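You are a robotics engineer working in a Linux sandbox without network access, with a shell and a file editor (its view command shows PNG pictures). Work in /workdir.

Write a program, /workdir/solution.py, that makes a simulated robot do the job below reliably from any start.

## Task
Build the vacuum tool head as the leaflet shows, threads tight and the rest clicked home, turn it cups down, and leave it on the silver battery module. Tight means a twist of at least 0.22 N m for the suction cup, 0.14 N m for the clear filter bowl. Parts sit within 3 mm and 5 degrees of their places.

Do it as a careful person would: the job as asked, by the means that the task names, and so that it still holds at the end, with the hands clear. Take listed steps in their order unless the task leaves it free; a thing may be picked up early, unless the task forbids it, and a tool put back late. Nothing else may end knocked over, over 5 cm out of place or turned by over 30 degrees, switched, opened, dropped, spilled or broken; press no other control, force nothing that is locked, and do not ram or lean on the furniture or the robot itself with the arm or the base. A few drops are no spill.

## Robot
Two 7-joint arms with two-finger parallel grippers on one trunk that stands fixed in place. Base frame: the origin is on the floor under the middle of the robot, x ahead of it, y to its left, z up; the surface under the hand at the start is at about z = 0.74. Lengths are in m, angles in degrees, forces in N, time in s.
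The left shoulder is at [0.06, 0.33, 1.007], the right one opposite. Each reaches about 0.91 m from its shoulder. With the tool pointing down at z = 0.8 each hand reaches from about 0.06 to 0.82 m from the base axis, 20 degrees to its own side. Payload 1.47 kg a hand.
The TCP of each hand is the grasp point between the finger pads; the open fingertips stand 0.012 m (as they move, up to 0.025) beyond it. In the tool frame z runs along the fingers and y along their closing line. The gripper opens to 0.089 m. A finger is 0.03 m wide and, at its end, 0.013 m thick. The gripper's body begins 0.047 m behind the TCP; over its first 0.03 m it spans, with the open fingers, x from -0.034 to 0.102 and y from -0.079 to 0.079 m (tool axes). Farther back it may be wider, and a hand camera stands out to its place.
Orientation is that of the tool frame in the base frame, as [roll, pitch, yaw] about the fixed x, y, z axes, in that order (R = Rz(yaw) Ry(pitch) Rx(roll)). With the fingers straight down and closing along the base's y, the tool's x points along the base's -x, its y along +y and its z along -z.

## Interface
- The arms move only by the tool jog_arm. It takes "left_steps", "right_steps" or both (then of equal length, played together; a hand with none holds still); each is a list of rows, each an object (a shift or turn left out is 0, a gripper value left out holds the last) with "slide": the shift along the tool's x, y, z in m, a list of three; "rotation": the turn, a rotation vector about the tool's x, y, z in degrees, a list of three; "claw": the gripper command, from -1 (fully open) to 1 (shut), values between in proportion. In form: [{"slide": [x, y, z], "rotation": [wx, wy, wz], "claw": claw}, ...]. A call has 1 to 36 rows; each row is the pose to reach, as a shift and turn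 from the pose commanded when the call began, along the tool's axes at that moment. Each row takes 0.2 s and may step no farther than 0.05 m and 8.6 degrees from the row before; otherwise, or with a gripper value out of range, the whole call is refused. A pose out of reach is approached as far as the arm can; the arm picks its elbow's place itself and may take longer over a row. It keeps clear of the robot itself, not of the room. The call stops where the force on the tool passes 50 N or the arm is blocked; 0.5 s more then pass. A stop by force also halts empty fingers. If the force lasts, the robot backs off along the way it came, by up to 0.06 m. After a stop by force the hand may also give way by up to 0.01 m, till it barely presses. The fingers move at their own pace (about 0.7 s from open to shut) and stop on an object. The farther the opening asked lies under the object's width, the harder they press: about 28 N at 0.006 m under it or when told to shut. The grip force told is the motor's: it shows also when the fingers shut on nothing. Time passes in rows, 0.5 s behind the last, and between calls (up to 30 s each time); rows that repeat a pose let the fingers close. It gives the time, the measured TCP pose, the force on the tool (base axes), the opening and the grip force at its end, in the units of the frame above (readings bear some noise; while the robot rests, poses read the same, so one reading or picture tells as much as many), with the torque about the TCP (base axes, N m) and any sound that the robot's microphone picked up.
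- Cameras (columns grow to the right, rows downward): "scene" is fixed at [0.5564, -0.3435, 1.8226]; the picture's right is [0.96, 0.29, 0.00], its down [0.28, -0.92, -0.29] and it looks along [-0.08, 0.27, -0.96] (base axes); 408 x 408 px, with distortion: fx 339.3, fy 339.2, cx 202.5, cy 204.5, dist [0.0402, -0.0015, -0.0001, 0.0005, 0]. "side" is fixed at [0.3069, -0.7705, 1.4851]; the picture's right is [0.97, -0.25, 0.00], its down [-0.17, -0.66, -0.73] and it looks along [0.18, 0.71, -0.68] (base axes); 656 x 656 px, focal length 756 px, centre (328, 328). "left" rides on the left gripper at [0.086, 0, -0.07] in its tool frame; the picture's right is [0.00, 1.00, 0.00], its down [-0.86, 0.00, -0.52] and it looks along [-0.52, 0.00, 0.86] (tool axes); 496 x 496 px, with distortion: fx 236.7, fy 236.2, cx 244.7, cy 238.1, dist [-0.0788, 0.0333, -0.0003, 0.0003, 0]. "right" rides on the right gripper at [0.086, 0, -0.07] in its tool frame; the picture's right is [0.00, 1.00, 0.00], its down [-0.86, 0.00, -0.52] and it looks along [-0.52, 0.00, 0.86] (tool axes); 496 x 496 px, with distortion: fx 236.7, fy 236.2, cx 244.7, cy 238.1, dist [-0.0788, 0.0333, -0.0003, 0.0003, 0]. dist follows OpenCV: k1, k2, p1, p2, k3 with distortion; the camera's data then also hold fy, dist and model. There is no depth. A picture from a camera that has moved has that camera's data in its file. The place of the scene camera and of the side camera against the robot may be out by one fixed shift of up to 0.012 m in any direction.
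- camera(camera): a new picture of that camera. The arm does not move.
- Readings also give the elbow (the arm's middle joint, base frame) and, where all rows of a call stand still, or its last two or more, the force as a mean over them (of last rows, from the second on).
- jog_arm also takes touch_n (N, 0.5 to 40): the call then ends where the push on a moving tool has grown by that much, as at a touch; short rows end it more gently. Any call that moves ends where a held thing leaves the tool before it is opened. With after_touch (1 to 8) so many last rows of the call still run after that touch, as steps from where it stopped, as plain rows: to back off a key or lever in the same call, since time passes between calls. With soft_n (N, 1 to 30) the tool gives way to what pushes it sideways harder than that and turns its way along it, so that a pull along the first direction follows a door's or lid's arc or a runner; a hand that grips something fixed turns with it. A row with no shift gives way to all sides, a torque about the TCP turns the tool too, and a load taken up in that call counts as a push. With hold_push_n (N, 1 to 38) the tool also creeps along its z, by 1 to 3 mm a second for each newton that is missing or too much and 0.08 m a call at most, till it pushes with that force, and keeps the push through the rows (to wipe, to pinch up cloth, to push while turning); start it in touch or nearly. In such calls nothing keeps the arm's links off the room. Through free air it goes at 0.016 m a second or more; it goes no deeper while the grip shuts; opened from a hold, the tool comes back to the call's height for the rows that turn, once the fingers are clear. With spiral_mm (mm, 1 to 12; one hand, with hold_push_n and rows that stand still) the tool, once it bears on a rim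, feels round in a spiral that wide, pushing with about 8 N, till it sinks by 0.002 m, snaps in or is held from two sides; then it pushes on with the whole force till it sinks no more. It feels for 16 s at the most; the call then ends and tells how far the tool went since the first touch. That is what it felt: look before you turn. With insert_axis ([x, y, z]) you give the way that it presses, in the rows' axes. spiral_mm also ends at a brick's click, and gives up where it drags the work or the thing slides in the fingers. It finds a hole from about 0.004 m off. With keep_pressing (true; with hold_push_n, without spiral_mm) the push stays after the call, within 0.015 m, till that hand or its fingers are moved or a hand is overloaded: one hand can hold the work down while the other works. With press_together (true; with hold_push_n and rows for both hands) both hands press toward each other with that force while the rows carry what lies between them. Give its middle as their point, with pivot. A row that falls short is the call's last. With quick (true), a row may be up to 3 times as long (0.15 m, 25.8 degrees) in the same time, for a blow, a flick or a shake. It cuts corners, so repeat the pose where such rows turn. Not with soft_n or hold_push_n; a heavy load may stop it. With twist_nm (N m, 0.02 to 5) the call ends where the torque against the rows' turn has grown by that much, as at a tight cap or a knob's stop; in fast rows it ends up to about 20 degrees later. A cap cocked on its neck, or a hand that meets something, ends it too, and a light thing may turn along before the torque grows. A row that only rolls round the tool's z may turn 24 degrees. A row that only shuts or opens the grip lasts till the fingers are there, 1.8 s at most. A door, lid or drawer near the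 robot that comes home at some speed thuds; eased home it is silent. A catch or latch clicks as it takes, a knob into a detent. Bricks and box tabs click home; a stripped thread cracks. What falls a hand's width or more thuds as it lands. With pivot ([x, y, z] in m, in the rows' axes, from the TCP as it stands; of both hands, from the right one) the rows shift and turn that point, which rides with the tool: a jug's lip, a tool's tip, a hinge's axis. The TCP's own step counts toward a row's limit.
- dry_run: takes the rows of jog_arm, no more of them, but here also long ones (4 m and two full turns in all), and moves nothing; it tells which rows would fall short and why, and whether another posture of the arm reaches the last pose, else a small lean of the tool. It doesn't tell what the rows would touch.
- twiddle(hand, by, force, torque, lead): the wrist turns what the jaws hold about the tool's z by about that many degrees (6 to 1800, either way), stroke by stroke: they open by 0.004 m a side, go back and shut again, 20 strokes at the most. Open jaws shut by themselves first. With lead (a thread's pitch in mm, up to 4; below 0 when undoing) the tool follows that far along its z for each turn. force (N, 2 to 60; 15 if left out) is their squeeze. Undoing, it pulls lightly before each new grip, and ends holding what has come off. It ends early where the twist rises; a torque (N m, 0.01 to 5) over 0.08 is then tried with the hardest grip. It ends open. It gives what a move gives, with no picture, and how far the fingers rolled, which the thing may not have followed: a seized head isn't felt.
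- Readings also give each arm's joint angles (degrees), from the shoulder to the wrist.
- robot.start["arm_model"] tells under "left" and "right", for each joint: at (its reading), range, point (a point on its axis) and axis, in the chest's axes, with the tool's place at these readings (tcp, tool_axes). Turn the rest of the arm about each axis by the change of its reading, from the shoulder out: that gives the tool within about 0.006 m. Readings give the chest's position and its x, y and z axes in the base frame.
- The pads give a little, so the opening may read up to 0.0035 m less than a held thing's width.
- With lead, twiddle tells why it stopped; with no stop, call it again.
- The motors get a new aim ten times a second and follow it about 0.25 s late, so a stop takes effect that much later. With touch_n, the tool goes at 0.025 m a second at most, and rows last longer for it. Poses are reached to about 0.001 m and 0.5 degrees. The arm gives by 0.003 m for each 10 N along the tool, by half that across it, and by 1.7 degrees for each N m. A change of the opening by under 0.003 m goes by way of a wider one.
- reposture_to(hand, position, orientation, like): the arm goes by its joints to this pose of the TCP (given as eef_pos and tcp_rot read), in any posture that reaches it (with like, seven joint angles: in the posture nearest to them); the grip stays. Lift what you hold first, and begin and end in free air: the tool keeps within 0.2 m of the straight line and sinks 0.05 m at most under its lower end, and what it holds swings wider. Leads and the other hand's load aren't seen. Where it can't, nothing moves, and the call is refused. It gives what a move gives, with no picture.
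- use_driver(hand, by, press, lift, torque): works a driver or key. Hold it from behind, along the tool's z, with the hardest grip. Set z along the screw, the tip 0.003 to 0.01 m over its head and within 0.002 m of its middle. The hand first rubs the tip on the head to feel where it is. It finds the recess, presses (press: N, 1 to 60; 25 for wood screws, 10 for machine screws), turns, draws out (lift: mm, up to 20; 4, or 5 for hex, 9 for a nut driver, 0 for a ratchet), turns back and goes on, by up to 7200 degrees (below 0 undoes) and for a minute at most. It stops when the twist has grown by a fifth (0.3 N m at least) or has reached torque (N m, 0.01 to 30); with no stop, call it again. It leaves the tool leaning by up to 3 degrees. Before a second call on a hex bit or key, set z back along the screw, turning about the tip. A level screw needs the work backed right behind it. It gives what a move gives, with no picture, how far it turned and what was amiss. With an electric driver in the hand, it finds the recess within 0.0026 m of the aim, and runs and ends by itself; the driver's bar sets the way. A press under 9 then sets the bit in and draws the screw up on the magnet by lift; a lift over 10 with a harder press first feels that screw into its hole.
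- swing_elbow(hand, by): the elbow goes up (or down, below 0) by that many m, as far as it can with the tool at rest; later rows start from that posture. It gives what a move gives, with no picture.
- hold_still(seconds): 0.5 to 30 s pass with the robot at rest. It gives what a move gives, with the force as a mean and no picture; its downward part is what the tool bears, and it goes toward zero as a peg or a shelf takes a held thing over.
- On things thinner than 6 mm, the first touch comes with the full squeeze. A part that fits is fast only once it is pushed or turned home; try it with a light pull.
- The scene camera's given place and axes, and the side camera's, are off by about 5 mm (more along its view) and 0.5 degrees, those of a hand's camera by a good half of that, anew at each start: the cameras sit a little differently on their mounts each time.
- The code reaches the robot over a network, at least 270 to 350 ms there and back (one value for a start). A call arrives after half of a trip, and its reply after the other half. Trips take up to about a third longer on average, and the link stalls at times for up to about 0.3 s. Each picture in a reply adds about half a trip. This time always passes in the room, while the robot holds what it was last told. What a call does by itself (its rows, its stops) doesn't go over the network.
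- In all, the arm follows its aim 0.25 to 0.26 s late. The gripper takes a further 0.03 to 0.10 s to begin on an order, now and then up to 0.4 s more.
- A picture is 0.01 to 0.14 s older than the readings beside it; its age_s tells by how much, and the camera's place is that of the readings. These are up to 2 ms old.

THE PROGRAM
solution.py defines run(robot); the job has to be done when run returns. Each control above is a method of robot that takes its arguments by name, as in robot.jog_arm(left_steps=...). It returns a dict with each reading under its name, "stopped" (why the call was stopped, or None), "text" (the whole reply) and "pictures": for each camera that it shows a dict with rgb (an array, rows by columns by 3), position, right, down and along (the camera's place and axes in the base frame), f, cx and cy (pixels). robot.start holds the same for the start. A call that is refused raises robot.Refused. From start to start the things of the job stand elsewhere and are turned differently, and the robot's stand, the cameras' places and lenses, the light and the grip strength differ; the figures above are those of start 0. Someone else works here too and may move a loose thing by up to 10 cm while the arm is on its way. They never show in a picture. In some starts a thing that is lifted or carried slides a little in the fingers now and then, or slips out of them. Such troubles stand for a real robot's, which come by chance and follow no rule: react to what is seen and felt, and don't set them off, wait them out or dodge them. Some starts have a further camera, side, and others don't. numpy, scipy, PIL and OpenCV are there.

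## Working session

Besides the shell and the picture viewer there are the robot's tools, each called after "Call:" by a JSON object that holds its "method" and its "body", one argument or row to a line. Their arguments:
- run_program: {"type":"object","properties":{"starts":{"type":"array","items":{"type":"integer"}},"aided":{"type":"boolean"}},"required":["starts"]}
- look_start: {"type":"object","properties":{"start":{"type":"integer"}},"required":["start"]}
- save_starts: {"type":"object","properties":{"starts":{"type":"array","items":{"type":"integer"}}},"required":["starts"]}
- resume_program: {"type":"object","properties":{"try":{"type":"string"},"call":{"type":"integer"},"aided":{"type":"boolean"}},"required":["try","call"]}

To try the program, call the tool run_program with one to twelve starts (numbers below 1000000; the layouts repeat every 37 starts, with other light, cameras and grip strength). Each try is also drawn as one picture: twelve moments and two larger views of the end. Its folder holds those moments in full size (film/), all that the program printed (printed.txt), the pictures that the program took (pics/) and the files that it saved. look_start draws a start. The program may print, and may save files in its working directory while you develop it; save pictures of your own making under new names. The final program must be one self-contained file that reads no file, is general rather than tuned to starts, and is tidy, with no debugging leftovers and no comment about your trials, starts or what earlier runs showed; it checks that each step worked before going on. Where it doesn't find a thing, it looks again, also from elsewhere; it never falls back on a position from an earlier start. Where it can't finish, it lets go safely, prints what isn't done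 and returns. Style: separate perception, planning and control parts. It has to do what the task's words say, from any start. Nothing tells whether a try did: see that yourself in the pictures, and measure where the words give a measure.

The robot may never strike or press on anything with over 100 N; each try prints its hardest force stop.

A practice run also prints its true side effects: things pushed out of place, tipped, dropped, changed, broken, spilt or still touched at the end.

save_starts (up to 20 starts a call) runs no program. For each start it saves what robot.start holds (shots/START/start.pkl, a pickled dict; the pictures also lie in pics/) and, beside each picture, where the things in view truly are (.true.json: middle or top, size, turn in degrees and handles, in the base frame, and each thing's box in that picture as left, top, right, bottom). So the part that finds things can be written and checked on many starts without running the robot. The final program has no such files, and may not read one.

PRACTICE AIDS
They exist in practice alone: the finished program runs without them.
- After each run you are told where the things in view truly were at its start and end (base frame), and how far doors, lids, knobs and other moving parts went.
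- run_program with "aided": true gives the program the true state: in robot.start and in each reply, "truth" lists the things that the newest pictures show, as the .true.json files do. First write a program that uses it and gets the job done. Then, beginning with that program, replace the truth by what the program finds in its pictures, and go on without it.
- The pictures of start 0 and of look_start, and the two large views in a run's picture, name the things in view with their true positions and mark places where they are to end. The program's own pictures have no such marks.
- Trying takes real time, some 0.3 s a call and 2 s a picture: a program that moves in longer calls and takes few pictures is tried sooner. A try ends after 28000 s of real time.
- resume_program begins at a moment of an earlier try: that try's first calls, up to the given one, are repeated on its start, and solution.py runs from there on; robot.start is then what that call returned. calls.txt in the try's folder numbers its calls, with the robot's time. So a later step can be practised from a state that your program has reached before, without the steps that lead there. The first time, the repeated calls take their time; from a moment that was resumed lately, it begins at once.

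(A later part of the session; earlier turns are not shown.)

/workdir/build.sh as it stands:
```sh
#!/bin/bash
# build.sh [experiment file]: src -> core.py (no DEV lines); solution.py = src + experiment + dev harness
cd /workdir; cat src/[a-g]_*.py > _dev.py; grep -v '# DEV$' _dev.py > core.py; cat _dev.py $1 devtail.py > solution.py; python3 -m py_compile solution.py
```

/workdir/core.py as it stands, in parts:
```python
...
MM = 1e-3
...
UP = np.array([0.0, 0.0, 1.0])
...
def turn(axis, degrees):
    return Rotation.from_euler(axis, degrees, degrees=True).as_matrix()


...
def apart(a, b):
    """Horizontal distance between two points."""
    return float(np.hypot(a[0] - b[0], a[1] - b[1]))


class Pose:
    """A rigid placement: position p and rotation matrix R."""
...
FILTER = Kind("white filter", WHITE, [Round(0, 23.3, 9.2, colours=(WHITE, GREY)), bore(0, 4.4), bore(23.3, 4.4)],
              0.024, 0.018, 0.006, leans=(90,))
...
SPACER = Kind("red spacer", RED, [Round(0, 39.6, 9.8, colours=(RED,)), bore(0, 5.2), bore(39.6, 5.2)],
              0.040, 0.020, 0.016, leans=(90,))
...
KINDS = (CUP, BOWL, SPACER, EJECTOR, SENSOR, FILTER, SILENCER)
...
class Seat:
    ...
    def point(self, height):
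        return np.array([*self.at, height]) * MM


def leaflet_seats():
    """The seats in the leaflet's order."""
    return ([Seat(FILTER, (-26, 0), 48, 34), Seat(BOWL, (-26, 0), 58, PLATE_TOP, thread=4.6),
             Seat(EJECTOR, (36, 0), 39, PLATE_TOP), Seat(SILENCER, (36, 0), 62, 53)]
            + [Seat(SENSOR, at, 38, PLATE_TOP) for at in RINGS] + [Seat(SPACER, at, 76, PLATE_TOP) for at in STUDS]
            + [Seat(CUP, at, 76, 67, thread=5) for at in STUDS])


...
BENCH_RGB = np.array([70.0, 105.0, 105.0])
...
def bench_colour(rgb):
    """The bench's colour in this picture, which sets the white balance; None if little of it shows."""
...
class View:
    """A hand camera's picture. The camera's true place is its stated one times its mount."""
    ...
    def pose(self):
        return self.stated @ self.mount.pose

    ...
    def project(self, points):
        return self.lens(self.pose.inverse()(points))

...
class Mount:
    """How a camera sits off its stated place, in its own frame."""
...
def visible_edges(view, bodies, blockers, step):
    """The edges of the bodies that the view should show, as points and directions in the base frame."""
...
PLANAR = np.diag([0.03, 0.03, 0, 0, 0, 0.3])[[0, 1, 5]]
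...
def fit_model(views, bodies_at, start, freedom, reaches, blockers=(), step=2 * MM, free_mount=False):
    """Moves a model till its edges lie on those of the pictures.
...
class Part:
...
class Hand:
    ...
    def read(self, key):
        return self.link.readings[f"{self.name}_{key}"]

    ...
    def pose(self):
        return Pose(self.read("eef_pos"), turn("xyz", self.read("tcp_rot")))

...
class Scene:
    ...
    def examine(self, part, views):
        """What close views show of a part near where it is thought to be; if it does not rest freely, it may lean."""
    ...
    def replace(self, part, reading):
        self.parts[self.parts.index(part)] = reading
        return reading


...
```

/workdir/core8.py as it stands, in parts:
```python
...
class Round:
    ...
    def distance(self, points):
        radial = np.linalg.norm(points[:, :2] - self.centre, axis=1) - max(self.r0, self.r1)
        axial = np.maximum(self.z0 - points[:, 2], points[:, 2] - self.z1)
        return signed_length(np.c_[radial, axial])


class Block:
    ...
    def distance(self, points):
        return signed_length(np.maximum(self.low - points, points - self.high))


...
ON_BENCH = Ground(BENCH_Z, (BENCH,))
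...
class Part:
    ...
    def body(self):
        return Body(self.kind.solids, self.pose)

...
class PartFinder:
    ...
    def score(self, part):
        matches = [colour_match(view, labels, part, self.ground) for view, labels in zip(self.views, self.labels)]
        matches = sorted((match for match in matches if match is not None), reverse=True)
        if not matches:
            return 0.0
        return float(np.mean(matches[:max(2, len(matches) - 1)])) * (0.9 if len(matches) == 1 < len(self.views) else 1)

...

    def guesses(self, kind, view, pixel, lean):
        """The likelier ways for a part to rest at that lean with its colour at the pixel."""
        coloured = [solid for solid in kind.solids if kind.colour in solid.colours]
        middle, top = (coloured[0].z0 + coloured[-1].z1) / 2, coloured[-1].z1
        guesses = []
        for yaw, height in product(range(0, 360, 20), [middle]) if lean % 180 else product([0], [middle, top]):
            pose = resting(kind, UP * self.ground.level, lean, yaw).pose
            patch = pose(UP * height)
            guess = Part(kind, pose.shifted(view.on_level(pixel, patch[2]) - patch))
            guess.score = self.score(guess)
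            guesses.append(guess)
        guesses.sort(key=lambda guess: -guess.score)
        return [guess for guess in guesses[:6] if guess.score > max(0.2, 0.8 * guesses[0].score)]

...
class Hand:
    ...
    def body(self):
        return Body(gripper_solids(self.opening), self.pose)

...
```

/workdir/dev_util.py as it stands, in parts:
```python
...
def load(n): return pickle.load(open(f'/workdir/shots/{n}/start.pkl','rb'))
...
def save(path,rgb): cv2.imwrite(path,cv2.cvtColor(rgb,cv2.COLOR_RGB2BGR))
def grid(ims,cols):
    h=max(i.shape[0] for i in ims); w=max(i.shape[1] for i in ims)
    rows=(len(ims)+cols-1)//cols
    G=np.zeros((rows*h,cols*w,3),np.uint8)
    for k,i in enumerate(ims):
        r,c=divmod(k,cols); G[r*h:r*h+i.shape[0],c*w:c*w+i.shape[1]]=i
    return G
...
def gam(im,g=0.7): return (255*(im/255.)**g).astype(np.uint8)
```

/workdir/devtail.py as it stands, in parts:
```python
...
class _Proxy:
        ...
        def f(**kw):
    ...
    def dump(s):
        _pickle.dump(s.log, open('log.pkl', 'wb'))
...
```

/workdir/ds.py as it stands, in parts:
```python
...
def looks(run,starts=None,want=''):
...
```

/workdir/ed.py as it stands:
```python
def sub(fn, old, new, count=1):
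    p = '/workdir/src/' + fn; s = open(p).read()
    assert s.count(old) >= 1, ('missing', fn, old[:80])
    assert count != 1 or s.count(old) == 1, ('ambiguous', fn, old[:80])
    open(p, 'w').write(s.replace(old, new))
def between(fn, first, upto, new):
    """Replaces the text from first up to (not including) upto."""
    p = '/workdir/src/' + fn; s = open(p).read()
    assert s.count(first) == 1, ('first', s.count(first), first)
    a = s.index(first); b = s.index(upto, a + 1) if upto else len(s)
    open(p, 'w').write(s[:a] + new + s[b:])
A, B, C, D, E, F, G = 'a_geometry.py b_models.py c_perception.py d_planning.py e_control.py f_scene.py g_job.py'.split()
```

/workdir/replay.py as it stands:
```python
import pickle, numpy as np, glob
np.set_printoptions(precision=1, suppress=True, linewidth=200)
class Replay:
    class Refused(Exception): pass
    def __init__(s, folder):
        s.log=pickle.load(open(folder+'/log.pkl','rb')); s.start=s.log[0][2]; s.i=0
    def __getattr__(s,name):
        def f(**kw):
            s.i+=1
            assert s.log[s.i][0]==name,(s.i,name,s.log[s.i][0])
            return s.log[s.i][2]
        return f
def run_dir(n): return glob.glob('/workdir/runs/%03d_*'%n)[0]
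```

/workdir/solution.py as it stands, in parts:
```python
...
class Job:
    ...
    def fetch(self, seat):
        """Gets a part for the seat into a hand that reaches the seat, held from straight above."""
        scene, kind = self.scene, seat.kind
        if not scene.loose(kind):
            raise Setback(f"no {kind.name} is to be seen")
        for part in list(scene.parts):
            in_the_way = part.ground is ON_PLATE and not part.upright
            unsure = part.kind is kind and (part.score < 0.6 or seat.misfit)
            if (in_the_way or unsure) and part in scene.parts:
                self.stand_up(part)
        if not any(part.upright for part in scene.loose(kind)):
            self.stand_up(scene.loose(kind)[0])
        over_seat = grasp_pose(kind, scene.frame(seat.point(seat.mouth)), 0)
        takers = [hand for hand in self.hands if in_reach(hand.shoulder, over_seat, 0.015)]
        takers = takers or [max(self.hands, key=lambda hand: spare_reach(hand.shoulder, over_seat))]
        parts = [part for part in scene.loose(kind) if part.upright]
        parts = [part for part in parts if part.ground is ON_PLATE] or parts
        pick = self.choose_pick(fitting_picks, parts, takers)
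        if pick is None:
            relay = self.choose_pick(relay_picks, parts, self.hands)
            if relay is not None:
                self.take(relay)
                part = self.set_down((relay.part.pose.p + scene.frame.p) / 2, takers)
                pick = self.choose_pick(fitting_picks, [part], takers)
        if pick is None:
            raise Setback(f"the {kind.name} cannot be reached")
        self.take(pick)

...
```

Call:
{"method": "run_program", "body": {
  "starts": [180,181,182,183,184,185,186,187],
  "aided": true
}}

```text
start 180: the program ran to its end; ended at 1937 s after 831 calls; force stops 0; side effects: none; picture: runs/031_start180/film.png
truly, at the start (base frame, m): silver battery module top [0.61, -0.3, 0.837], turned -90.0 degrees; tool head frame middle [0.536, 0.006, 0.778], turned 2.0 degrees; red spacer middle [0.696, 0.307, 0.76], turned -88.0 degrees; red spacer middle [0.552, 0.21, 0.76], turned 60.0 degrees; red spacer middle [0.493, 0.26, 0.76], turned -155.0 degrees; red spacer middle [0.648, 0.092, 0.76], turned 88.0 degrees; white filter middle [0.478, 0.203, 0.752], turned 7.0 degrees; suction cup middle [0.832, 0.204, 0.758], turned 29.0 degrees; suction cup middle [0.524, 0.311, 0.758], turned 86.0 degrees; suction cup middle [0.513, 0.112, 0.758], turned 69.0 degrees; suction cup middle [0.644, 0.242, 0.758], turned 120.0 degrees; clear filter bowl middle [0.698, -0.071, 0.759], turned -93.0 degrees; yellow ejector middle [0.736, -0.171, 0.757], turned 118.0 degrees; black silencer middle [0.541, 0.259, 0.752], turned 6.0 degrees; orange tipped sensor middle [0.597, -0.11, 0.758], turned -139.0 degrees; orange tipped sensor middle [0.666, 0.16, 0.758], turned 64.0 degrees
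truly, at the end (base frame, m): silver battery module top [0.61, -0.3, 0.837], turned -90.0 degrees; tool head frame middle [0.537, 0.006, 0.778], turned 2.0 degrees; red spacer middle [0.696, 0.307, 0.76], turned -88.0 degrees; red spacer middle [0.454, 0.038, 0.787], turned -90.0 degrees; red spacer middle [0.457, -0.031, 0.787], turned 118.0 degrees; red spacer middle [0.62, -0.025, 0.787], turned -33.0 degrees; white filter middle [0.511, 0.005, 0.786], turned -8.0 degrees; suction cup middle [0.832, 0.204, 0.758], turned 29.0 degrees; suction cup middle [0.524, 0.311, 0.758], turned 86.0 degrees; suction cup middle [0.513, 0.112, 0.758], turned 69.0 degrees; suction cup middle [0.644, 0.242, 0.758], turned 120.0 degrees; clear filter bowl middle [0.511, 0.005, 0.786], turned 80.0 degrees; yellow ejector middle [0.573, 0.007, 0.785], turned -139.0 degrees; black silencer middle [0.573, 0.007, 0.805], turned 10.0 degrees; orange tipped sensor middle [0.545, 0.043, 0.785], turned 43.0 degrees; orange tipped sensor middle [0.547, -0.031, 0.785], turned 1.0 degrees
Trying again, as the held thing left the tool (staged).
Trying again, as the held thing left the tool (staged).
Trying again, as the held thing left the tool (staged).
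Trying again, as the red spacer does not stay upright.
Trying again, as the held thing left the tool (staged).
Trying again, as the held thing left the tool (staged).
end 1935.9 True
cpu 211

start 181: the program ran to its end; ended at 1252 s after 486 calls; force stops 0; side effects: none; picture: runs/031_start181/film.png
truly, at the start (base frame, m): silver battery module top [0.61, -0.2, 0.837], turned -90.0 degrees; tool head frame middle [0.558, 0.14, 0.778], turned -98.0 degrees; red spacer middle [0.525, 0.338, 0.76], turned -149.0 degrees; red spacer middle [0.483, 0.308, 0.76], turned -162.0 degrees; red spacer middle [0.621, -0.005, 0.76], turned -118.0 degrees; red spacer middle [0.696, 0.117, 0.76], turned -42.0 degrees; white filter middle [0.457, 0.06, 0.752], turned 111.0 degrees; suction cup middle [0.63, 0.336, 0.758], turned 152.0 degrees; suction cup middle [0.699, 0.02, 0.758], turned 78.0 degrees; suction cup middle [0.828, 0.089, 0.758], turned -97.0 degrees; suction cup middle [0.473, 0.45, 0.758], turned 0.0 degrees; clear filter bowl middle [0.606, 0.467, 0.759], turned 168.0 degrees; yellow ejector middle [0.736, -0.057, 0.757], turned 70.0 degrees; black silencer middle [0.56, 0.444, 0.752], turned 78.0 degrees; orange tipped sensor middle [0.699, 0.19, 0.758], turned -2.0 degrees; orange tipped sensor middle [0.836, 0.164, 0.758], turned 174.0 degrees
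truly, at the end (base frame, m): silver battery module top [0.61, -0.2, 0.837], turned -90.0 degrees; tool head frame middle [0.531, 0.132, 0.778], turned -109.0 degrees; red spacer middle [0.525, 0.338, 0.76], turned -149.0 degrees; red spacer middle [0.483, 0.308, 0.76], turned -162.0 degrees; red spacer middle [0.621, -0.005, 0.76], turned -118.0 degrees; red spacer middle [0.696, 0.117, 0.76], turned -42.0 degrees; white filter middle [0.54, 0.157, 0.786], turned 95.0 degrees; suction cup middle [0.63, 0.336, 0.758], turned 152.0 degrees; suction cup middle [0.699, 0.02, 0.758], turned 78.0 degrees; suction cup middle [0.828, 0.089, 0.758], turned -97.0 degrees; suction cup middle [0.473, 0.45, 0.758], turned 0.0 degrees; clear filter bowl middle [0.539, 0.157, 0.786], turned -78.0 degrees; yellow ejector middle [0.52, 0.098, 0.785], turned 107.0 degrees; black silencer middle [0.52, 0.098, 0.805], turned -172.0 degrees; orange tipped sensor middle [0.493, 0.136, 0.785], turned -10.0 degrees; orange tipped sensor middle [0.532, 0.124, 0.775], turned 134.0 degrees
Trying again, as the held thing left the tool (staged).
Trying again, as the held thing left the tool (staged).
Trying again, as the left hand did not get there: stopped in row 1 (left hand): the held thing left the tool; the commanded pose is now the measured one.
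Trying again, as the fingers of the right hand met something.
Trying again, as the fingers could not get around the fallen orange tipped sensor.
Trying again, as the fingers could not get around the fallen orange tipped sensor.
Giving up, as the fingers could not get around the fallen orange tipped sensor.
cpu 212

start 182: the program ran to its end; ended at 1079 s after 424 calls; force stops 0; side effects: th bowl is still touched; picture: runs/031_start182/film.png
truly, at the start (base frame, m): silver battery module top [0.46, -0.25, 0.837], turned -90.0 degrees; tool head frame middle [0.376, 0.066, 0.778], turned 0.0 degrees; red spacer middle [0.554, 0.415, 0.76], turned -109.0 degrees; red spacer middle [0.394, 0.259, 0.76], turned 88.0 degrees; red spacer middle [0.356, 0.309, 0.76], turned 57.0 degrees; red spacer middle [0.425, 0.323, 0.76], turned -22.0 degrees; white filter middle [0.311, 0.233, 0.752], turned -17.0 degrees; suction cup middle [0.636, 0.391, 0.758], turned -17.0 degrees; suction cup middle [0.352, 0.384, 0.758], turned 74.0 degrees; suction cup middle [0.538, 0.134, 0.758], turned 38.0 degrees; suction cup middle [0.451, 0.236, 0.758], turned 148.0 degrees; clear filter bowl middle [0.674, -0.022, 0.759], turned -14.0 degrees; yellow ejector middle [0.458, 0.145, 0.757], turned 114.0 degrees; black silencer middle [0.553, 0.258, 0.752], turned -17.0 degrees; orange tipped sensor middle [0.579, 0.187, 0.758], turned -8.0 degrees; orange tipped sensor middle [0.661, -0.069, 0.758], turned -57.0 degrees
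truly, at the end (base frame, m): silver battery module top [0.46, -0.25, 0.837], turned -90.0 degrees; tool head frame middle [0.358, 0.045, 0.778], turned 10.0 degrees; red spacer middle [0.554, 0.415, 0.76], turned -109.0 degrees; red spacer middle [0.394, 0.259, 0.76], turned 88.0 degrees; red spacer middle [0.356, 0.309, 0.76], turned 57.0 degrees; red spacer middle [0.425, 0.323, 0.76], turned -22.0 degrees; white filter middle [0.332, 0.041, 0.786], turned -21.0 degrees; suction cup middle [0.636, 0.391, 0.758], turned -17.0 degrees; suction cup middle [0.352, 0.384, 0.758], turned 74.0 degrees; suction cup middle [0.538, 0.134, 0.758], turned 38.0 degrees; suction cup middle [0.451, 0.236, 0.758], turned 148.0 degrees; clear filter bowl middle [0.332, 0.041, 0.786], turned 133.0 degrees; yellow ejector middle [0.393, 0.051, 0.785], turned 124.0 degrees; black silencer middle [0.393, 0.051, 0.805], turned -34.0 degrees; orange tipped sensor middle [0.365, 0.052, 0.775], turned 77.0 degrees; orange tipped sensor middle [0.373, 0.01, 0.785], turned -20.0 degrees
Trying again, as the held thing left the tool (staged).
Trying again, as the held thing left the tool (staged).
Trying again, as the fingers could not get around the fallen orange tipped sensor.
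Trying again, as the fingers could not get around the fallen orange tipped sensor.
Trying again, as the fingers could not get around the fallen orange tipped sensor.
Trying again, as the left hand shut to 20 mm instead of 35.
Giving up, as the fingers of the left hand met something.
cpu 232

start 183: the program ran to its end; ended at 1816 s after 706 calls; force stops 0; side effects: none; picture: runs/031_start183/film.png
truly, at the start (base frame, m): silver battery module top [0.51, -0.2, 0.837], turned -90.0 degrees; tool head frame middle [0.432, 0.119, 0.778], turned 92.0 degrees; red spacer middle [0.544, 0.252, 0.76], turned 77.0 degrees; red spacer middle [0.537, 0.421, 0.76], turned 71.0 degrees; red spacer middle [0.388, 0.277, 0.76], turned 26.0 degrees; red spacer middle [0.44, 0.331, 0.76], turned 80.0 degrees; white filter middle [0.484, 0.468, 0.752], turned 163.0 degrees; suction cup middle [0.647, 0.289, 0.758], turned -179.0 degrees; suction cup middle [0.718, 0.288, 0.758], turned 171.0 degrees; suction cup middle [0.579, 0.164, 0.758], turned -70.0 degrees; suction cup middle [0.689, 0.399, 0.758], turned -83.0 degrees; clear filter bowl middle [0.652, 0.191, 0.759], turned 103.0 degrees; yellow ejector middle [0.478, 0.375, 0.757], turned 47.0 degrees; black silencer middle [0.595, -0.008, 0.752], turned -174.0 degrees; orange tipped sensor middle [0.548, 0.029, 0.758], turned 92.0 degrees; orange tipped sensor middle [0.723, 0.072, 0.758], turned 141.0 degrees
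truly, at the end (base frame, m): silver battery module top [0.51, -0.2, 0.837], turned -90.0 degrees; tool head frame middle [0.44, 0.111, 0.778], turned 99.0 degrees; red spacer middle [0.445, 0.115, 0.777], turned 105.0 degrees; red spacer middle [0.537, 0.421, 0.76], turned 71.0 degrees; red spacer middle [0.486, 0.035, 0.787], turned -45.0 degrees; red spacer middle [0.44, 0.331, 0.76], turned 80.0 degrees; white filter middle [0.444, 0.086, 0.786], turned 119.0 degrees; suction cup middle [0.647, 0.289, 0.758], turned -179.0 degrees; suction cup middle [0.718, 0.288, 0.758], turned 171.0 degrees; suction cup middle [0.579, 0.164, 0.758], turned -70.0 degrees; suction cup middle [0.689, 0.399, 0.758], turned -83.0 degrees; clear filter bowl middle [0.444, 0.086, 0.786], turned -114.0 degrees; yellow ejector middle [0.434, 0.147, 0.785], turned -18.0 degrees; black silencer middle [0.434, 0.147, 0.805], turned 100.0 degrees; orange tipped sensor middle [0.475, 0.126, 0.785], turned 112.0 degrees; orange tipped sensor middle [0.402, 0.115, 0.785], turned 165.0 degrees
Trying again, as the held thing left the tool (staged).
Trying again, as the held thing left the tool (staged).
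Trying again, as the held thing left the tool (staged).
Trying again, as the red spacer has moved.
Trying again, as the held thing left the tool (staged).
Trying again, as the fingers could not get around the fallen red spacer.
Trying again, as the fingers could not get around the fallen red spacer.
Trying again, as the fingers could not get around the fallen red spacer.
Trying again, as the fingers could not get around the fallen red spacer.
Giving up, as the fingers could not get around the fallen red spacer.
cpu 330

start 184: the program ran to its end; ended at 1122 s after 429 calls; force stops 0; side effects: none; picture: runs/031_start184/film.png
truly, at the start (base frame, m): silver battery module top [0.46, -0.25, 0.837], turned -90.0 degrees; tool head frame middle [0.38, 0.084, 0.778], turned 89.0 degrees; red spacer middle [0.528, 0.012, 0.76], turned -90.0 degrees; red spacer middle [0.496, 0.33, 0.76], turned 163.0 degrees; red spacer middle [0.328, 0.234, 0.76], turned 112.0 degrees; red spacer middle [0.3, 0.176, 0.76], turned 3.0 degrees; white filter middle [0.505, -0.04, 0.752], turned -170.0 degrees; suction cup middle [0.584, 0.337, 0.758], turned 78.0 degrees; suction cup middle [0.382, 0.223, 0.758], turned -96.0 degrees; suction cup middle [0.562, 0.072, 0.758], turned -157.0 degrees; suction cup middle [0.337, 0.417, 0.758], turned -23.0 degrees; clear filter bowl middle [0.483, 0.046, 0.759], turned -101.0 degrees; yellow ejector middle [0.559, 0.259, 0.757], turned -166.0 degrees; black silencer middle [0.599, -0.058, 0.752], turned -143.0 degrees; orange tipped sensor middle [0.458, 0.259, 0.758], turned -131.0 degrees; orange tipped sensor middle [0.596, 0.153, 0.758], turned 119.0 degrees
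truly, at the end (base frame, m): silver battery module top [0.46, -0.25, 0.837], turned -90.0 degrees; tool head frame middle [0.384, 0.084, 0.778], turned 91.0 degrees; red spacer middle [0.528, 0.012, 0.76], turned -90.0 degrees; red spacer middle [0.496, 0.33, 0.76], turned 163.0 degrees; red spacer middle [0.328, 0.234, 0.76], turned 112.0 degrees; red spacer middle [0.299, 0.176, 0.76], turned 3.0 degrees; white filter middle [0.384, 0.059, 0.786], turned -169.0 degrees; suction cup middle [0.584, 0.337, 0.758], turned 78.0 degrees; suction cup middle [0.382, 0.223, 0.758], turned -96.0 degrees; suction cup middle [0.562, 0.072, 0.758], turned -157.0 degrees; suction cup middle [0.337, 0.417, 0.758], turned -23.0 degrees; clear filter bowl middle [0.384, 0.058, 0.786], turned 58.0 degrees; yellow ejector middle [0.383, 0.12, 0.785], turned -161.0 degrees; black silencer middle [0.383, 0.12, 0.805], turned -141.0 degrees; orange tipped sensor middle [0.367, 0.075, 0.775], turned -33.0 degrees; orange tipped sensor middle [0.42, 0.094, 0.785], turned 94.0 degrees
Trying again, as the held thing left the tool (staged).
Trying again, as the fingers of the left hand met something.
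Trying again, as the fingers could not get around the fallen orange tipped sensor.
Trying again, as the held thing left the tool (staged).
Trying again, as the fingers could not get around the fallen orange tipped sensor.
Trying again, as the fingers could not get around the fallen orange tipped sensor.
Giving up, as the fingers could not get around the fallen orange tipped sensor.
cpu 226

start 185: the program ran to its end; ended at 2005 s after 823 calls; force stops 0; side effects: none; picture: runs/031_start185/film.png
truly, at the start (base frame, m): silver battery module top [0.56, -0.35, 0.837], turned -90.0 degrees; tool head frame middle [0.49, -0.02, 0.778], turned -90.0 degrees; red spacer middle [0.631, 0.162, 0.76], turned -143.0 degrees; red spacer middle [0.498, 0.241, 0.76], turned -104.0 degrees; red spacer middle [0.475, 0.125, 0.76], turned 179.0 degrees; red spacer middle [0.678, -0.097, 0.76], turned -131.0 degrees; white filter middle [0.623, -0.053, 0.752], turned 139.0 degrees; suction cup middle [0.437, 0.267, 0.758], turned -175.0 degrees; suction cup middle [0.579, 0.222, 0.758], turned -112.0 degrees; suction cup middle [0.67, 0.036, 0.758], turned -37.0 degrees; suction cup middle [0.469, 0.354, 0.758], turned -162.0 degrees; clear filter bowl middle [0.401, 0.088, 0.759], turned -24.0 degrees; yellow ejector middle [0.574, 0.307, 0.757], turned -49.0 degrees; black silencer middle [0.586, -0.153, 0.752], turned -110.0 degrees; orange tipped sensor middle [0.615, 0.114, 0.758], turned -66.0 degrees; orange tipped sensor middle [0.399, -0.004, 0.758], turned 128.0 degrees
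truly, at the end (base frame, m): silver battery module top [0.56, -0.35, 0.837], turned -90.0 degrees; tool head frame middle [0.492, -0.021, 0.778], turned -87.0 degrees; red spacer middle [0.474, -0.016, 0.777], turned -122.0 degrees; red spacer middle [0.521, 0.062, 0.787], turned 118.0 degrees; red spacer middle [0.454, 0.059, 0.787], turned 56.0 degrees; red spacer middle [0.678, -0.097, 0.76], turned -131.0 degrees; white filter middle [0.491, 0.005, 0.786], turned 154.0 degrees; suction cup middle [0.437, 0.267, 0.758], turned -175.0 degrees; suction cup middle [0.579, 0.222, 0.758], turned -112.0 degrees; suction cup middle [0.67, 0.036, 0.758], turned -37.0 degrees; suction cup middle [0.469, 0.354, 0.758], turned -162.0 degrees; clear filter bowl middle [0.49, 0.005, 0.786], turned 139.0 degrees; yellow ejector middle [0.494, -0.057, 0.785], turned -29.0 degrees; black silencer middle [0.494, -0.057, 0.805], turned -153.0 degrees; orange tipped sensor middle [0.455, -0.032, 0.785], turned -85.0 degrees; orange tipped sensor middle [0.529, -0.028, 0.785], turned 98.0 degrees
Trying again, as the clear filter bowl is not where it was.
Trying again, as the held thing left the tool (staged).
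Trying again, as the held thing left the tool (staged).
Trying again, as the held thing left the tool (staged).
Trying again, as the fingers of the right hand met something.
Trying again, as the fingers could not get around the fallen red spacer.
Trying again, as the held thing left the tool (staged).
Trying again, as the red spacer has moved.
Trying again, as the fingers could not get around the fallen red spacer.
Trying again, as the held thing left the tool (staged).
end 2004.0 False
cpu 296

start 186: the program ran to its end; ended at 2115 s after 879 calls; force stops 0; side effects: none; picture: runs/031_start186/film.png
truly, at the start (base frame, m): silver battery module top [0.56, -0.3, 0.837], turned -90.0 degrees; tool head frame middle [0.473, -0.018, 0.778], turned -93.0 degrees; red spacer middle [0.537, 0.36, 0.76], turned 23.0 degrees; red spacer middle [0.798, 0.248, 0.76], turned -50.0 degrees; red spacer middle [0.45, 0.122, 0.76], turned -67.0 degrees; red spacer middle [0.585, 0.345, 0.76], turned 25.0 degrees; white filter middle [0.512, 0.139, 0.752], turned -66.0 degrees; suction cup middle [0.466, 0.286, 0.758], turned 87.0 degrees; suction cup middle [0.541, 0.423, 0.758], turned 122.0 degrees; suction cup middle [0.655, -0.021, 0.758], turned 98.0 degrees; suction cup middle [0.642, 0.273, 0.758], turned 12.0 degrees; clear filter bowl middle [0.449, 0.225, 0.759], turned -47.0 degrees; yellow ejector middle [0.735, 0.266, 0.757], turned -70.0 degrees; black silencer middle [0.571, -0.066, 0.752], turned -12.0 degrees; orange tipped sensor middle [0.825, 0.292, 0.758], turned 45.0 degrees; orange tipped sensor middle [0.617, 0.211, 0.758], turned -55.0 degrees
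truly, at the end (base frame, m): silver battery module top [0.56, -0.3, 0.837], turned -90.0 degrees; tool head frame middle [0.486, -0.027, 0.778], turned -94.0 degrees; red spacer middle [0.464, -0.051, 0.777], turned -56.0 degrees; red spacer middle [0.798, 0.248, 0.76], turned -50.0 degrees; red spacer middle [0.458, 0.057, 0.787], turned -84.0 degrees; red spacer middle [0.526, 0.052, 0.787], turned 24.0 degrees; white filter middle [0.488, -0.002, 0.786], turned -73.0 degrees; suction cup middle [0.466, 0.286, 0.758], turned 87.0 degrees; suction cup middle [0.541, 0.423, 0.758], turned 122.0 degrees; suction cup middle [0.655, -0.021, 0.758], turned 98.0 degrees; suction cup middle [0.642, 0.273, 0.758], turned 12.0 degrees; clear filter bowl middle [0.488, -0.001, 0.786], turned 89.0 degrees; yellow ejector middle [0.484, -0.063, 0.785], turned -73.0 degrees; black silencer middle [0.484, -0.063, 0.805], turned -13.0 degrees; orange tipped sensor middle [0.449, -0.034, 0.785], turned -3.0 degrees; orange tipped sensor middle [0.523, -0.039, 0.785], turned 104.0 degrees
Trying again, as the held thing left the tool (staged).
Trying again, as the held thing left the tool (staged).
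Trying again, as the held thing left the tool (staged).
Trying again, as the fingers of the right hand met something.
Trying again, as the fingers could not get around the fallen red spacer.
Trying again, as the held thing left the tool (staged).
Trying again, as the red spacer has moved.
Trying again, as the fingers could not get around the fallen red spacer.
Trying again, as the held thing left the tool (staged).
Trying again, as the fingers of the left hand met something.
Trying again, as the fingers could not get around the fallen red spacer.
end 2114.2 False
cpu 305

start 187: the program ran to its end; ended at 1207 s after 471 calls; force stops 0; side effects: none; picture: runs/031_start187/film.png
truly, at the start (base frame, m): silver battery module top [0.51, -0.25, 0.837], turned -90.0 degrees; tool head frame middle [0.387, 0.023, 0.778], turned -92.0 degrees; red spacer middle [0.565, 0.133, 0.76], turned -139.0 degrees; red spacer middle [0.39, 0.445, 0.76], turned 61.0 degrees; red spacer middle [0.532, 0.296, 0.76], turned -21.0 degrees; red spacer middle [0.614, 0.158, 0.76], turned -161.0 degrees; white filter middle [0.493, 0.224, 0.752], turned 22.0 degrees; suction cup middle [0.388, 0.174, 0.758], turned -100.0 degrees; suction cup middle [0.488, 0.016, 0.758], turned -104.0 degrees; suction cup middle [0.415, 0.333, 0.758], turned 118.0 degrees; suction cup middle [0.62, 0.103, 0.758], turned 14.0 degrees; clear filter bowl middle [0.586, -0.065, 0.759], turned 62.0 degrees; yellow ejector middle [0.45, 0.243, 0.757], turned -153.0 degrees; black silencer middle [0.467, 0.154, 0.752], turned -158.0 degrees; orange tipped sensor middle [0.707, 0.346, 0.758], turned -66.0 degrees; orange tipped sensor middle [0.557, 0.067, 0.758], turned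 -146.0 degrees
truly, at the end (base frame, m): silver battery module top [0.51, -0.25, 0.837], turned -90.0 degrees; tool head frame middle [0.378, 0.039, 0.778], turned -97.0 degrees; red spacer middle [0.565, 0.133, 0.76], turned -139.0 degrees; red spacer middle [0.39, 0.445, 0.76], turned 61.0 degrees; red spacer middle [0.532, 0.296, 0.76], turned -21.0 degrees; red spacer middle [0.614, 0.158, 0.76], turned -161.0 degrees; white filter middle [0.382, 0.064, 0.786], turned -8.0 degrees; suction cup middle [0.388, 0.174, 0.758], turned -100.0 degrees; suction cup middle [0.488, 0.016, 0.758], turned -104.0 degrees; suction cup middle [0.415, 0.333, 0.758], turned 118.0 degrees; suction cup middle [0.62, 0.103, 0.758], turned 14.0 degrees; clear filter bowl middle [0.382, 0.065, 0.786], turned 91.0 degrees; yellow ejector middle [0.374, 0.003, 0.785], turned -152.0 degrees; black silencer middle [0.374, 0.003, 0.805], turned 134.0 degrees; orange tipped sensor middle [0.341, 0.035, 0.785], turned -119.0 degrees; orange tipped sensor middle [0.344, 0.072, 0.775], turned -138.0 degrees
Trying again, as the held thing left the tool (staged).
Trying again, as the held thing left the tool (staged).
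Trying again, as the fingers of the left hand met something.
Trying again, as the fingers could not get around the fallen orange tipped sensor.
Trying again, as the fingers could not get around the fallen orange tipped sensor.
Trying again, as something is in the way of the orange tipped sensor.
Giving up, as the fingers could not get around the fallen orange tipped sensor.
cpu 230
```

```bash
cd /workdir && cp core8.py solution.py; for s in 181 182 184 187 183; do echo "== $s"; grep -nE 'DROP|NUDGE|SETBACK|examined|nudge>feel|TAKE.*cost [3-9]' runs/031_start$s/trace.txt | sed -E 's/jog_arm.*t=/t=/; s/r\[[^]]*\] //; s/T\[.*g[0-9]+//; s/the fingers could not get around the fallen/cannot/' | cut -c1-135 | tail -14; done
```

```text
== 181
448:   # examined orange tipped sensor [551.77 145.42 775.33] [-0.9   0.44  0.02] [(0.6, -7), (0.57, -14), (0.53, -10), (0.0, -21), (0.
449:   # TAKE orange tipped sensor left [567.91 137.44 774.97] yaw 244 z [-0.28 -0.58 -0.77] cost 3.39
460:   # SETBACK the left hand did not get there: stopped in row 1 (left hand): the held thing left the tool; the commanded pose is now
511:   # examined orange tipped sensor [569.5  148.91 773.23] [0.47 0.88 0.05] [(0.71, 26), (0.61, -1), (0.0, -3), (0.0, 33), (0.71, 38
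513:   # TAKE orange tipped sensor right [560.95 133.09 772.29] yaw 62 z [ 0.  0. -1.] cost 7.34
520:   # SETBACK the fingers of the right hand met something
564:   # examined orange tipped sensor [567.95 163.6  774.8 ] [ 0.82 -0.57  0.  ] [(0.73, 25), (0.69, 53), (0.0, -9), (0.0, 7), (0.68, 
565:   # SETBACK cannot orange tipped sensor
614:   # examined orange tipped sensor [567.99 163.58 776.95] [ 0.79 -0.61 -0.06] [(0.66, 4), (0.56, 11), (0.0, -34), (0.0, 3), (0.68, 
615:   # SETBACK cannot orange tipped sensor
659:   # examined orange tipped sensor [569.19 149.53 772.74] [0.53 0.84 0.11] [(0.69, 19), (0.65, 8), (0.0, -11), (0.0, 16), (0.69, 30
660:   # NUDGE left [ 0.97 13.8  32.74] 159.01587828456752 -40.98412171543248 0.05 2.19
667:455 l t=1250 p[580.2 117.7 791. ] F[2.2 1.5 0.1]   
669:   # SETBACK cannot orange tipped sensor
== 182
377:263 r t=645 p[418.7  26.4 780.9] F[ 1.2  1.9 -0.7]   
379:   # SETBACK cannot orange tipped sensor
431:   # examined orange tipped sensor [349.68  38.99 774.8 ] [0.97 0.23 0.  ] [(0.72, 60), (0.0, 23), (0.79, 59)]
432:   # SETBACK cannot orange tipped sensor
477:   # examined orange tipped sensor [359.27  31.13 774.8 ] [-0.19  0.98  0.  ] [(0.99, 162), (0.0, 175)]
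479:   # NUDGE right [ 0.11 -7.9  34.8 ] 100.3299157495111 60.3299157495111 0.089 2.30
486:330 r t=878 p[411.  15. 782.] F[-0.4 -1.   0.1]   
488:   # SETBACK cannot orange tipped sensor
536:   # examined orange tipped sensor [351.19  59.79 774.8 ] [ 0.94 -0.33  0.  ] [(0.84, 67), (0.0, 49)]
537:   # TAKE orange tipped sensor left [334.21  65.78 774.8 ] yaw 251 z [-0.21 -0.61 -0.77] cost 3.06
545:   # SETBACK the left hand shut to 20 mm instead of 35
594:   # examined orange tipped sensor [363.79  51.84 774.8 ] [-0.98  0.22  0.  ] [(1.0, 189), (0.0, 176)]
595:   # TAKE orange tipped sensor left [381.35  47.87 774.8 ] yaw -13 z [ 0.  0. -1.] cost 6.72
601:   # SETBACK the fingers of the left hand met something
== 184
342:   # NUDGE right [70.92 71.86  7.8 ] -34.97366599172358 -24.97366599172358 0.05 0.71
350:240 r t=630 p[275.8 152.8 767.2] F[ 0.9 -0.1  0.8]   stopped in row 7 (right hand): the force on the tool changed by as muc
352:   # SETBACK cannot orange tipped sensor
400:   # examined orange tipped sensor [318.82 172.91 747.8 ] [0.4  0.92 0.  ] [(0.97, 175), (0.6, -20), (0.0, 100), (0.0, -11)]
425:   # examined orange tipped sensor [525.68 199.31 748.  ] [-0.7   0.72  0.03] [(0.74, 29), (0.0, 137), (0.93, 150)]
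450:   # examined orange tipped sensor [526.46 200.02 758.  ] [0. 0. 1.] [(0.96, 196), (0.0, 173)]
461:   # DROP PART orange tipped sensor [ 7.55  3.37 62.  ]
466:   # SETBACK the held thing left the tool (staged)
511:   # examined orange tipped sensor [369.65  60.96 775.81] [-0.86  0.51  0.08] [(0.76, 38), (0.0, 51), (0.76, 46)]
512:   # SETBACK cannot orange tipped sensor
560:   # examined orange tipped sensor [370.28  61.57 774.8 ] [-0.84  0.54  0.  ] [(0.74, 26), (0.0, 39), (0.73, 21)]
561:   # SETBACK cannot orange tipped sensor
606:   # examined orange tipped sensor [369.71  61.01 775.68] [-0.86  0.5   0.06] [(0.76, 44), (0.0, 57), (0.77, 57)]
607:   # SETBACK cannot orange tipped sensor
== 187
470:   # examined orange tipped sensor [385.11  30.87 772.17] [-0.21 -0.97  0.1 ] [(0.71, 29), (0.0, 3), (0.72, 46)]
471:   # SETBACK cannot orange tipped sensor
520:   # examined orange tipped sensor [393.3   19.01 774.07] [-0.98  0.19  0.05] [(0.75, 71), (0.0, 107), (0.92, 186)]
523:   # NUDGE right [-0.71  2.98 34.07] 262.3069648753453 232.30696487534527 0.089 2.72
531:368 r t=977 p[346.4 -18.1 782.3] F[ 0.2 -0.9 -0.4]   
533:   # SETBACK cannot orange tipped sensor
579:   # examined orange tipped sensor [370.88  39.71 774.8 ] [-0.96  0.27  0.  ] [(0.73, 36), (0.0, 12), (0.72, 33)]
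581:   # TAKE orange tipped sensor right [388.2   34.83 774.8 ] yaw 74 z [-0.09 -0.33 -0.94] cost 7.57
595:   # examined orange tipped sensor [369.94  38.23 774.8 ] [-0.89  0.46  0.  ] [(0.99, 234), (0.0, 187)]
598:   # SETBACK something is in the way of the orange tipped sensor
642:   # examined orange tipped sensor [370.05  37.44 774.8 ] [-0.89  0.46  0.  ] [(0.97, 189), (0.0, 115)]
643:   # NUDGE left [ 2.   -8.44 34.8 ] 249.7660028566048 229.76600285660484 0.089 1.24
650:443 l t=1204 p[325.3   9.9 782.7] F[-0.1 -0.5  0.6]   
652:   # SETBACK cannot orange tipped sensor
== 183
789:544 l t=1460 p[462.4 176.2 784.8] F[2.  0.1 0.2]   
791:   # SETBACK cannot red spacer
841:   # examined red spacer [403.39 149.12 776.8 ] [0.99 0.14 0.  ] [(0.9, 157)]
842:   # NUDGE left [14.16  5.9  36.8 ] -89.07210495911222 -129.0721049591122 0.089 1.53
849:583 l t=1580 p[424.8 196.  785.6] F[-0.2  0.1 -0.2]   stopped in row 11 (left hand): the force on the tool changed by as muc
851:   # SETBACK cannot red spacer
895:   # examined red spacer [420.66 129.35 776.8 ] [-0.97 -0.22  0.  ] [(0.93, 164)]
896:   # NUDGE left [ 0.72 -4.27 36.8 ] -264.04510027348726 -124.04510027348728 0.089 2.17
903:616 l t=1687 p[440.5 181.2 785. ] F[-0.8 -0.5  0.6]   stopped in row 11 (left hand): the force on the tool changed by as muc
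905:   # SETBACK cannot red spacer
957:   # examined red spacer [438.14 116.97 776.8 ] [-0.97 -0.24  0.  ] [(0.98, 192)]
958:   # NUDGE left [ 3.5  -5.84 36.8 ] -263.5373679180211 -123.5373679180211 0.089 1.90
966:658 l t=1813 p[430.9 176.4 785.5] F[-0.1  0.5 -0.7]   stopped in row 4 (left hand): the force on the tool changed by as much
968:   # SETBACK cannot red spacer
```

```bash
cd /workdir && export OMP_NUM_THREADS=1 && cat > mk_exam.py <<'E'
"""dataset of examine calls -> exam.pkl: (run,start,call,kind name,guess middle,truth,frame pose,seat heights,pics,mounts,balances)"""
from ds import *
import sys
from multiprocessing import Pool
def one(a):
    run,st=a; K=list(looks(run,[st])); out=[]; frame=None; seats=leaflet_seats()
    for i,k in enumerate(K[:-2]):
        if all('stand_up>views_around' in x['who'] for x in K[i:i+3]) and K[i+2]['notes'] and 'examined' in K[i+2]['notes'][0]:
            n=K[i+2]['notes'][0]; kind=[x for x in KINDS if x.name in n][0]
            c=np.array([float(x) for x in re.search(r'\[([^\]]*)\]',n)[1].split()])*MM
            T=[t for x in K[max(i-8,0):i+3][::-1] for t in x['truth']]; fr=[t for t in T if 'frame' in t['name']][0]
            frame=Pose((*fr['centre'][:2],0.74),turn('z',fr['yaw']))
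            t=min((t for x in K[i:i+3] for t in x['truth'] if t['name']==kind.name),key=lambda t:apart(np.array(t['centre']),c))
            H=[]
            for s in seats:
                m=[x for x in T if x['name']==s.kind.name and not x.get('tilt',0)%180 and apart(np.array(x['centre']),frame(s.point(0)))<0.004]
                H.append(max((m[0]['centre'][2]-0.74-s.kind.height/2)*1000,s.home) if m else None)
            if H[1]: H[0]=34
            sc=Scene()
            for s,h in zip(sc.seats,H): s.height=h
            V=[x['view'] for x in K[i:i+3]]; f=fit_model(V,sc.assembly_at,frame,PLANAR,(3,2,1.5)); frame=f.pose if f.support>.5 and f.count>200 else frame
            out.append(dict(run=run,st=st,n=k['n'],kind=kind.name,c=c,t=t,frame=(frame.p,frame.R),H=H,pics=[x['pic'] for x in K[i:i+3]],mount=(V[0].mount.pose.p,V[0].mount.pose.R)))
    return out
if __name__=='__main__':
    A=[(int(d[5:8]),int(d.split('start')[-1])) for r in sys.argv[1:] for d in sorted(glob.glob('runs/%03d_*'%int(r)))]
    with Pool(2) as P: O=sum(P.map(one,A),[])
    pickle.dump(O,open('exam.pkl','wb')); print(len(O))
E
timeout 575 python mk_exam.py 30 31
```

```text
multiprocessing.pool.RemoteTraceback: 
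"""
Traceback (most recent call last):
  File "/workdir/mk_exam.py", line 13, in one
    t=min((t for x in K[i:i+3] for t in x['truth'] if t['name']==kind.name),key=lambda t:apart(np.array(t['centre']),c))
ValueError: min() iterable argument is empty
"""

The above exception was the direct cause of the following exception:

Traceback (most recent call last):
  File "/workdir/mk_exam.py", line 26, in <module>
    with Pool(2) as P: O=sum(P.map(one,A),[])
                             ~~~~~^^^^^^^
ValueError: min() iterable argument is empty
```

```bash
cd /workdir && export OMP_NUM_THREADS=1 && python - <<'E'
s=open('mk_exam.py').read()
s=s.replace("key=lambda t:apart(np.array(t['centre']),c))","key=lambda t:apart(np.array(t['centre']),c),default=None)\n            if t is None or apart(np.array(t['centre']),c)>0.04: print('no truth',run,st,k['n'],n[:70]); continue")
open('mk_exam.py','w').write(s)
E
timeout 575 python mk_exam.py 30 31; cat > t_exam.py <<'E'
import sys,pickle,time,core
from core import *
from dev_util import *
from multiprocessing import Pool
np.set_printoptions(precision=2, suppress=True, linewidth=200)
D=pickle.load(open('exam.pkl','rb'))
def setup(d):
    sc=Scene(); sc.module=Pose((0.5,-0.9,0.74)); sc.frame=Pose(*d['frame']); m=Mount(Pose(*d['mount']))
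    for s,h in zip(sc.seats,d['H']): s.height=h
    bal=[bench_colour(p['rgb']) for p in d['pics']]
    return sc,[View(p,m,BENCH_RGB if b is None else b,0.089) for p,b in zip(d['pics'],bal)],[k for k in KINDS if k.name==d['kind']][0]
def one(i):
    d=D[i]; sc,V,kind=setup(d); t=d['t']; t0=time.time()
    try: p=sc.examine(Part(kind,Pose(d['c']-UP*kind.height/2)),V)
    except Setback: return i,None,True,'none'
    lean=np.degrees(np.arccos(p.pose.R[2,2])); err=np.linalg.norm(p.middle-t['centre'])*1000; tt=t.get('tilt',0)
    bad=err>2.5 or (abs(lean-tt)>9 and not (kind in (SPACER,FILTER) and abs(180-lean-tt)<9))
    return i,(p.pose.p,p.pose.R),bad,'%d %d/%d:%d %s true %s z%.0f lean %.0f err %.1f s%.2f ev %.0f %.0fs'%(i,d['run'],d['st'],d['n'],kind.name[-7:],tt,t['centre'][2]*1000,lean,err,p.score,p.evidence,time.time()-t0)
if __name__=='__main__':
    I=[i for i,d in enumerate(D) if sys.argv[1]=='all' or (sys.argv[1] in d['kind'] and (d['t']['centre'][2]>0.768)==('plate' in sys.argv))]
    with Pool(2) as P: O=P.map(one,I,chunksize=1)
    print(len(O),'bad',sum(o[2] for o in O),'mean time %.1f'%np.mean([float(o[3].split()[-1][:-1]) for o in O if o[1]])); print('\n'.join(o[3] for o in O if o[2])); ims=[]
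    for i,pose,bad,_ in [o for o in O if o[2] and o[1]][:4]:
        sc,V,kind=setup(D[i]); p=Part(kind,Pose(*pose))
        for v,pic in zip(V,D[i]['pics']):
            m=np.clip(v.project(np.array(D[i]['t']['centre'])).astype(int),50,445); im=gam(cv2.resize(pic['rgb'][m[1]-50:m[1]+50,m[0]-50:m[0]+50],None,fx=3,fy=3,interpolation=cv2.INTER_CUBIC),.8)
            for q in v.project(visible_edges(v,[p.body],[],2*MM)[0]): cv2.circle(im,tuple(((q-m+50.5)*3).astype(int)),1,(0,255,0),-1)
            ims.append(im)
    if ims: save('v/a.png',grid(ims,6))
E
timeout 400 python t_exam.py sensor plate
```

```text
no truth 30 167 453 # examined red spacer [451.43 224.77 760.01] [0. 0. 1.] [(0.85, 333)]
no truth 30 168 512 # examined red spacer [549.59 249.37 760.01] [0. 0. 1.] [(0.84, 387)]
no truth 31 180 648 # examined red spacer [499.67 200.86 760.01] [0. 0. 1.] [(0.85, 352)]
no truth 31 180 744 # examined red spacer [700.08 125.86 760.01] [0. 0. 1.] [(0.86, 307)]
no truth 31 183 434 # examined red spacer [424.8  449.31 760.01] [0. 0. 1.] [(0.84, 285)]
171
21 bad 8 mean time 4.7
103 31/181:388  sensor true 90 z775 lean 94 err 14.7 s0.69 ev 51 10s
104 31/181:419  sensor true 90 z775 lean 94 err 14.8 s0.67 ev 35 10s
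105 31/181:445  sensor true 90 z775 lean 88 err 16.1 s0.72 ev 31 7s
107 31/182:293  sensor true 90 z775 lean 90 err 13.7 s0.74 ev 67 3s
109 31/182:357  sensor true 90 z775 lean 90 err 21.9 s0.83 ev 63 2s
127 31/184:345  sensor true 90 z775 lean 85 err 14.3 s0.75 ev 43 3s
128 31/184:375  sensor true 90 z775 lean 90 err 13.8 s0.76 ev 31 4s
129 31/184:401  sensor true 90 z775 lean 90 err 13.9 s0.79 ev 52 5s
```

View /workdir/v/a.png

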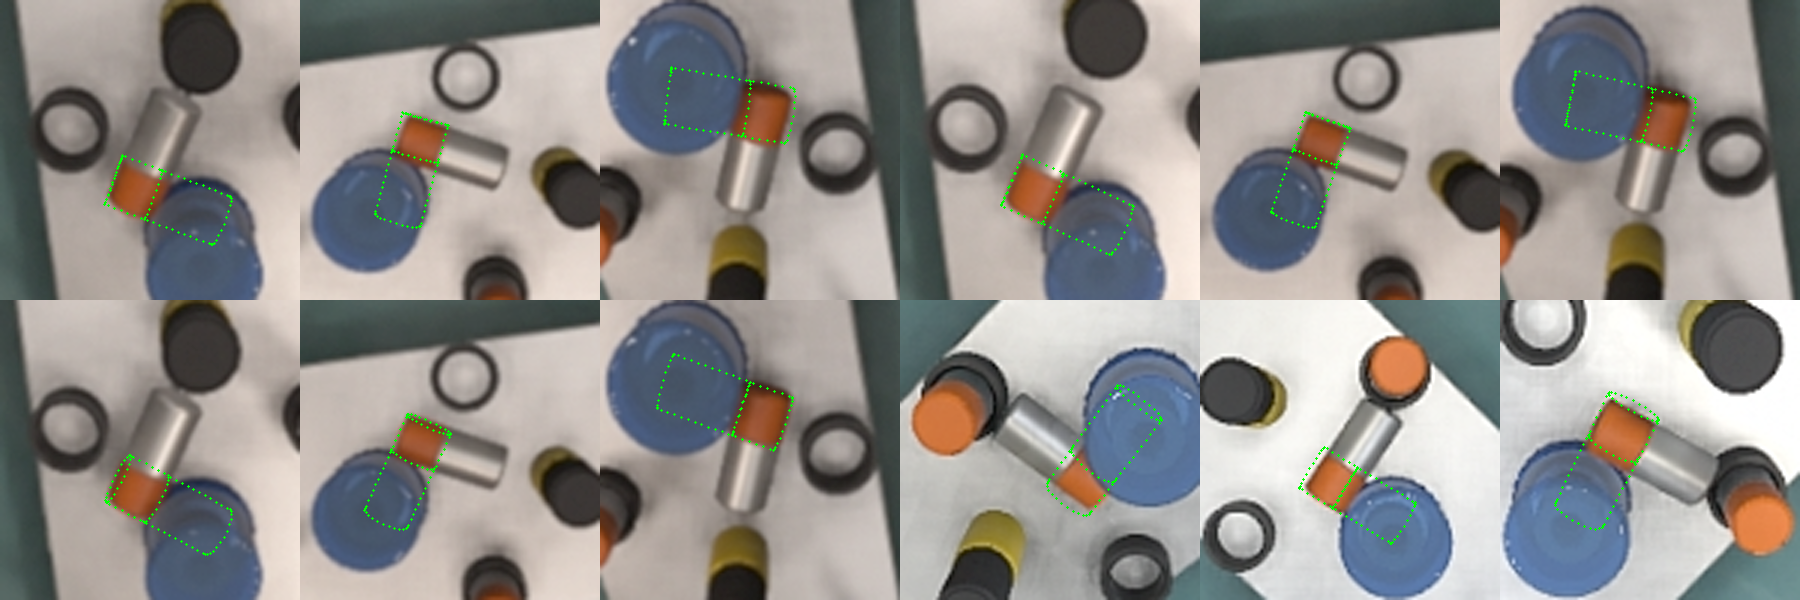

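```bash
cd /workdir && export OMP_NUM_THREADS=1 && cat > _e.py <<'E'
from ed import *
sub(C,'''            guess.score = self.score(guess)
            guesses.append(guess)
''','''            if not lean % 180 or self.has_room(guess):
                guesses.append(Part(kind, guess.pose, self.score(guess)))
''')
sub(C,'''    def guesses(self, kind''','''    def has_room(self, part):
        """Whether the part's axis stays clear of the blockers."""
        axis = part.pose(np.outer((0.2, 0.5, 0.8), UP) * part.kind.height)
        return all(body.distance(axis).min() > part.kind.width / 6 for body in self.blockers)

    def guesses(self, kind''')
sub(G,"unsure = part.kind is kind and (part.score < 0.6 or seat.misfit)","unsure = part.kind is kind and (part.score < 0.6 or (seat.misfit and part.ground is ON_BENCH))")
E
python _e.py && ./build.sh && cp core8.py solution.py && timeout 570 python t_exam.py all
```

```text
171 bad 8 mean time 2.3
4 30/151:326  sensor true 90 z748 lean 97 err 22.5 s0.89 ev 97 4s
21 30/163:375  spacer true 90 z750 lean 92 err 6.9 s0.40 ev 12 8s
29 30/164:472 ion cup true 180 z758 lean 180 err 6.4 s0.42 ev -113 10s
37 30/166:512 ion cup true 180 z758 lean 180 err 5.5 s0.41 ev -146 11s
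64 30/172:453 ion cup true 180 z758 lean 180 err 3.8 s0.35 ev -230 11s
109 31/182:357  sensor true 90 z775 lean 90 err 21.9 s0.83 ev 63 2s
128 31/184:375  sensor true 90 z775 lean 94 err 21.3 s0.67 ev -16 10s
145 31/186:212  sensor true 90 z748 lean 89 err 2.5 s0.81 ev 76 4s
```

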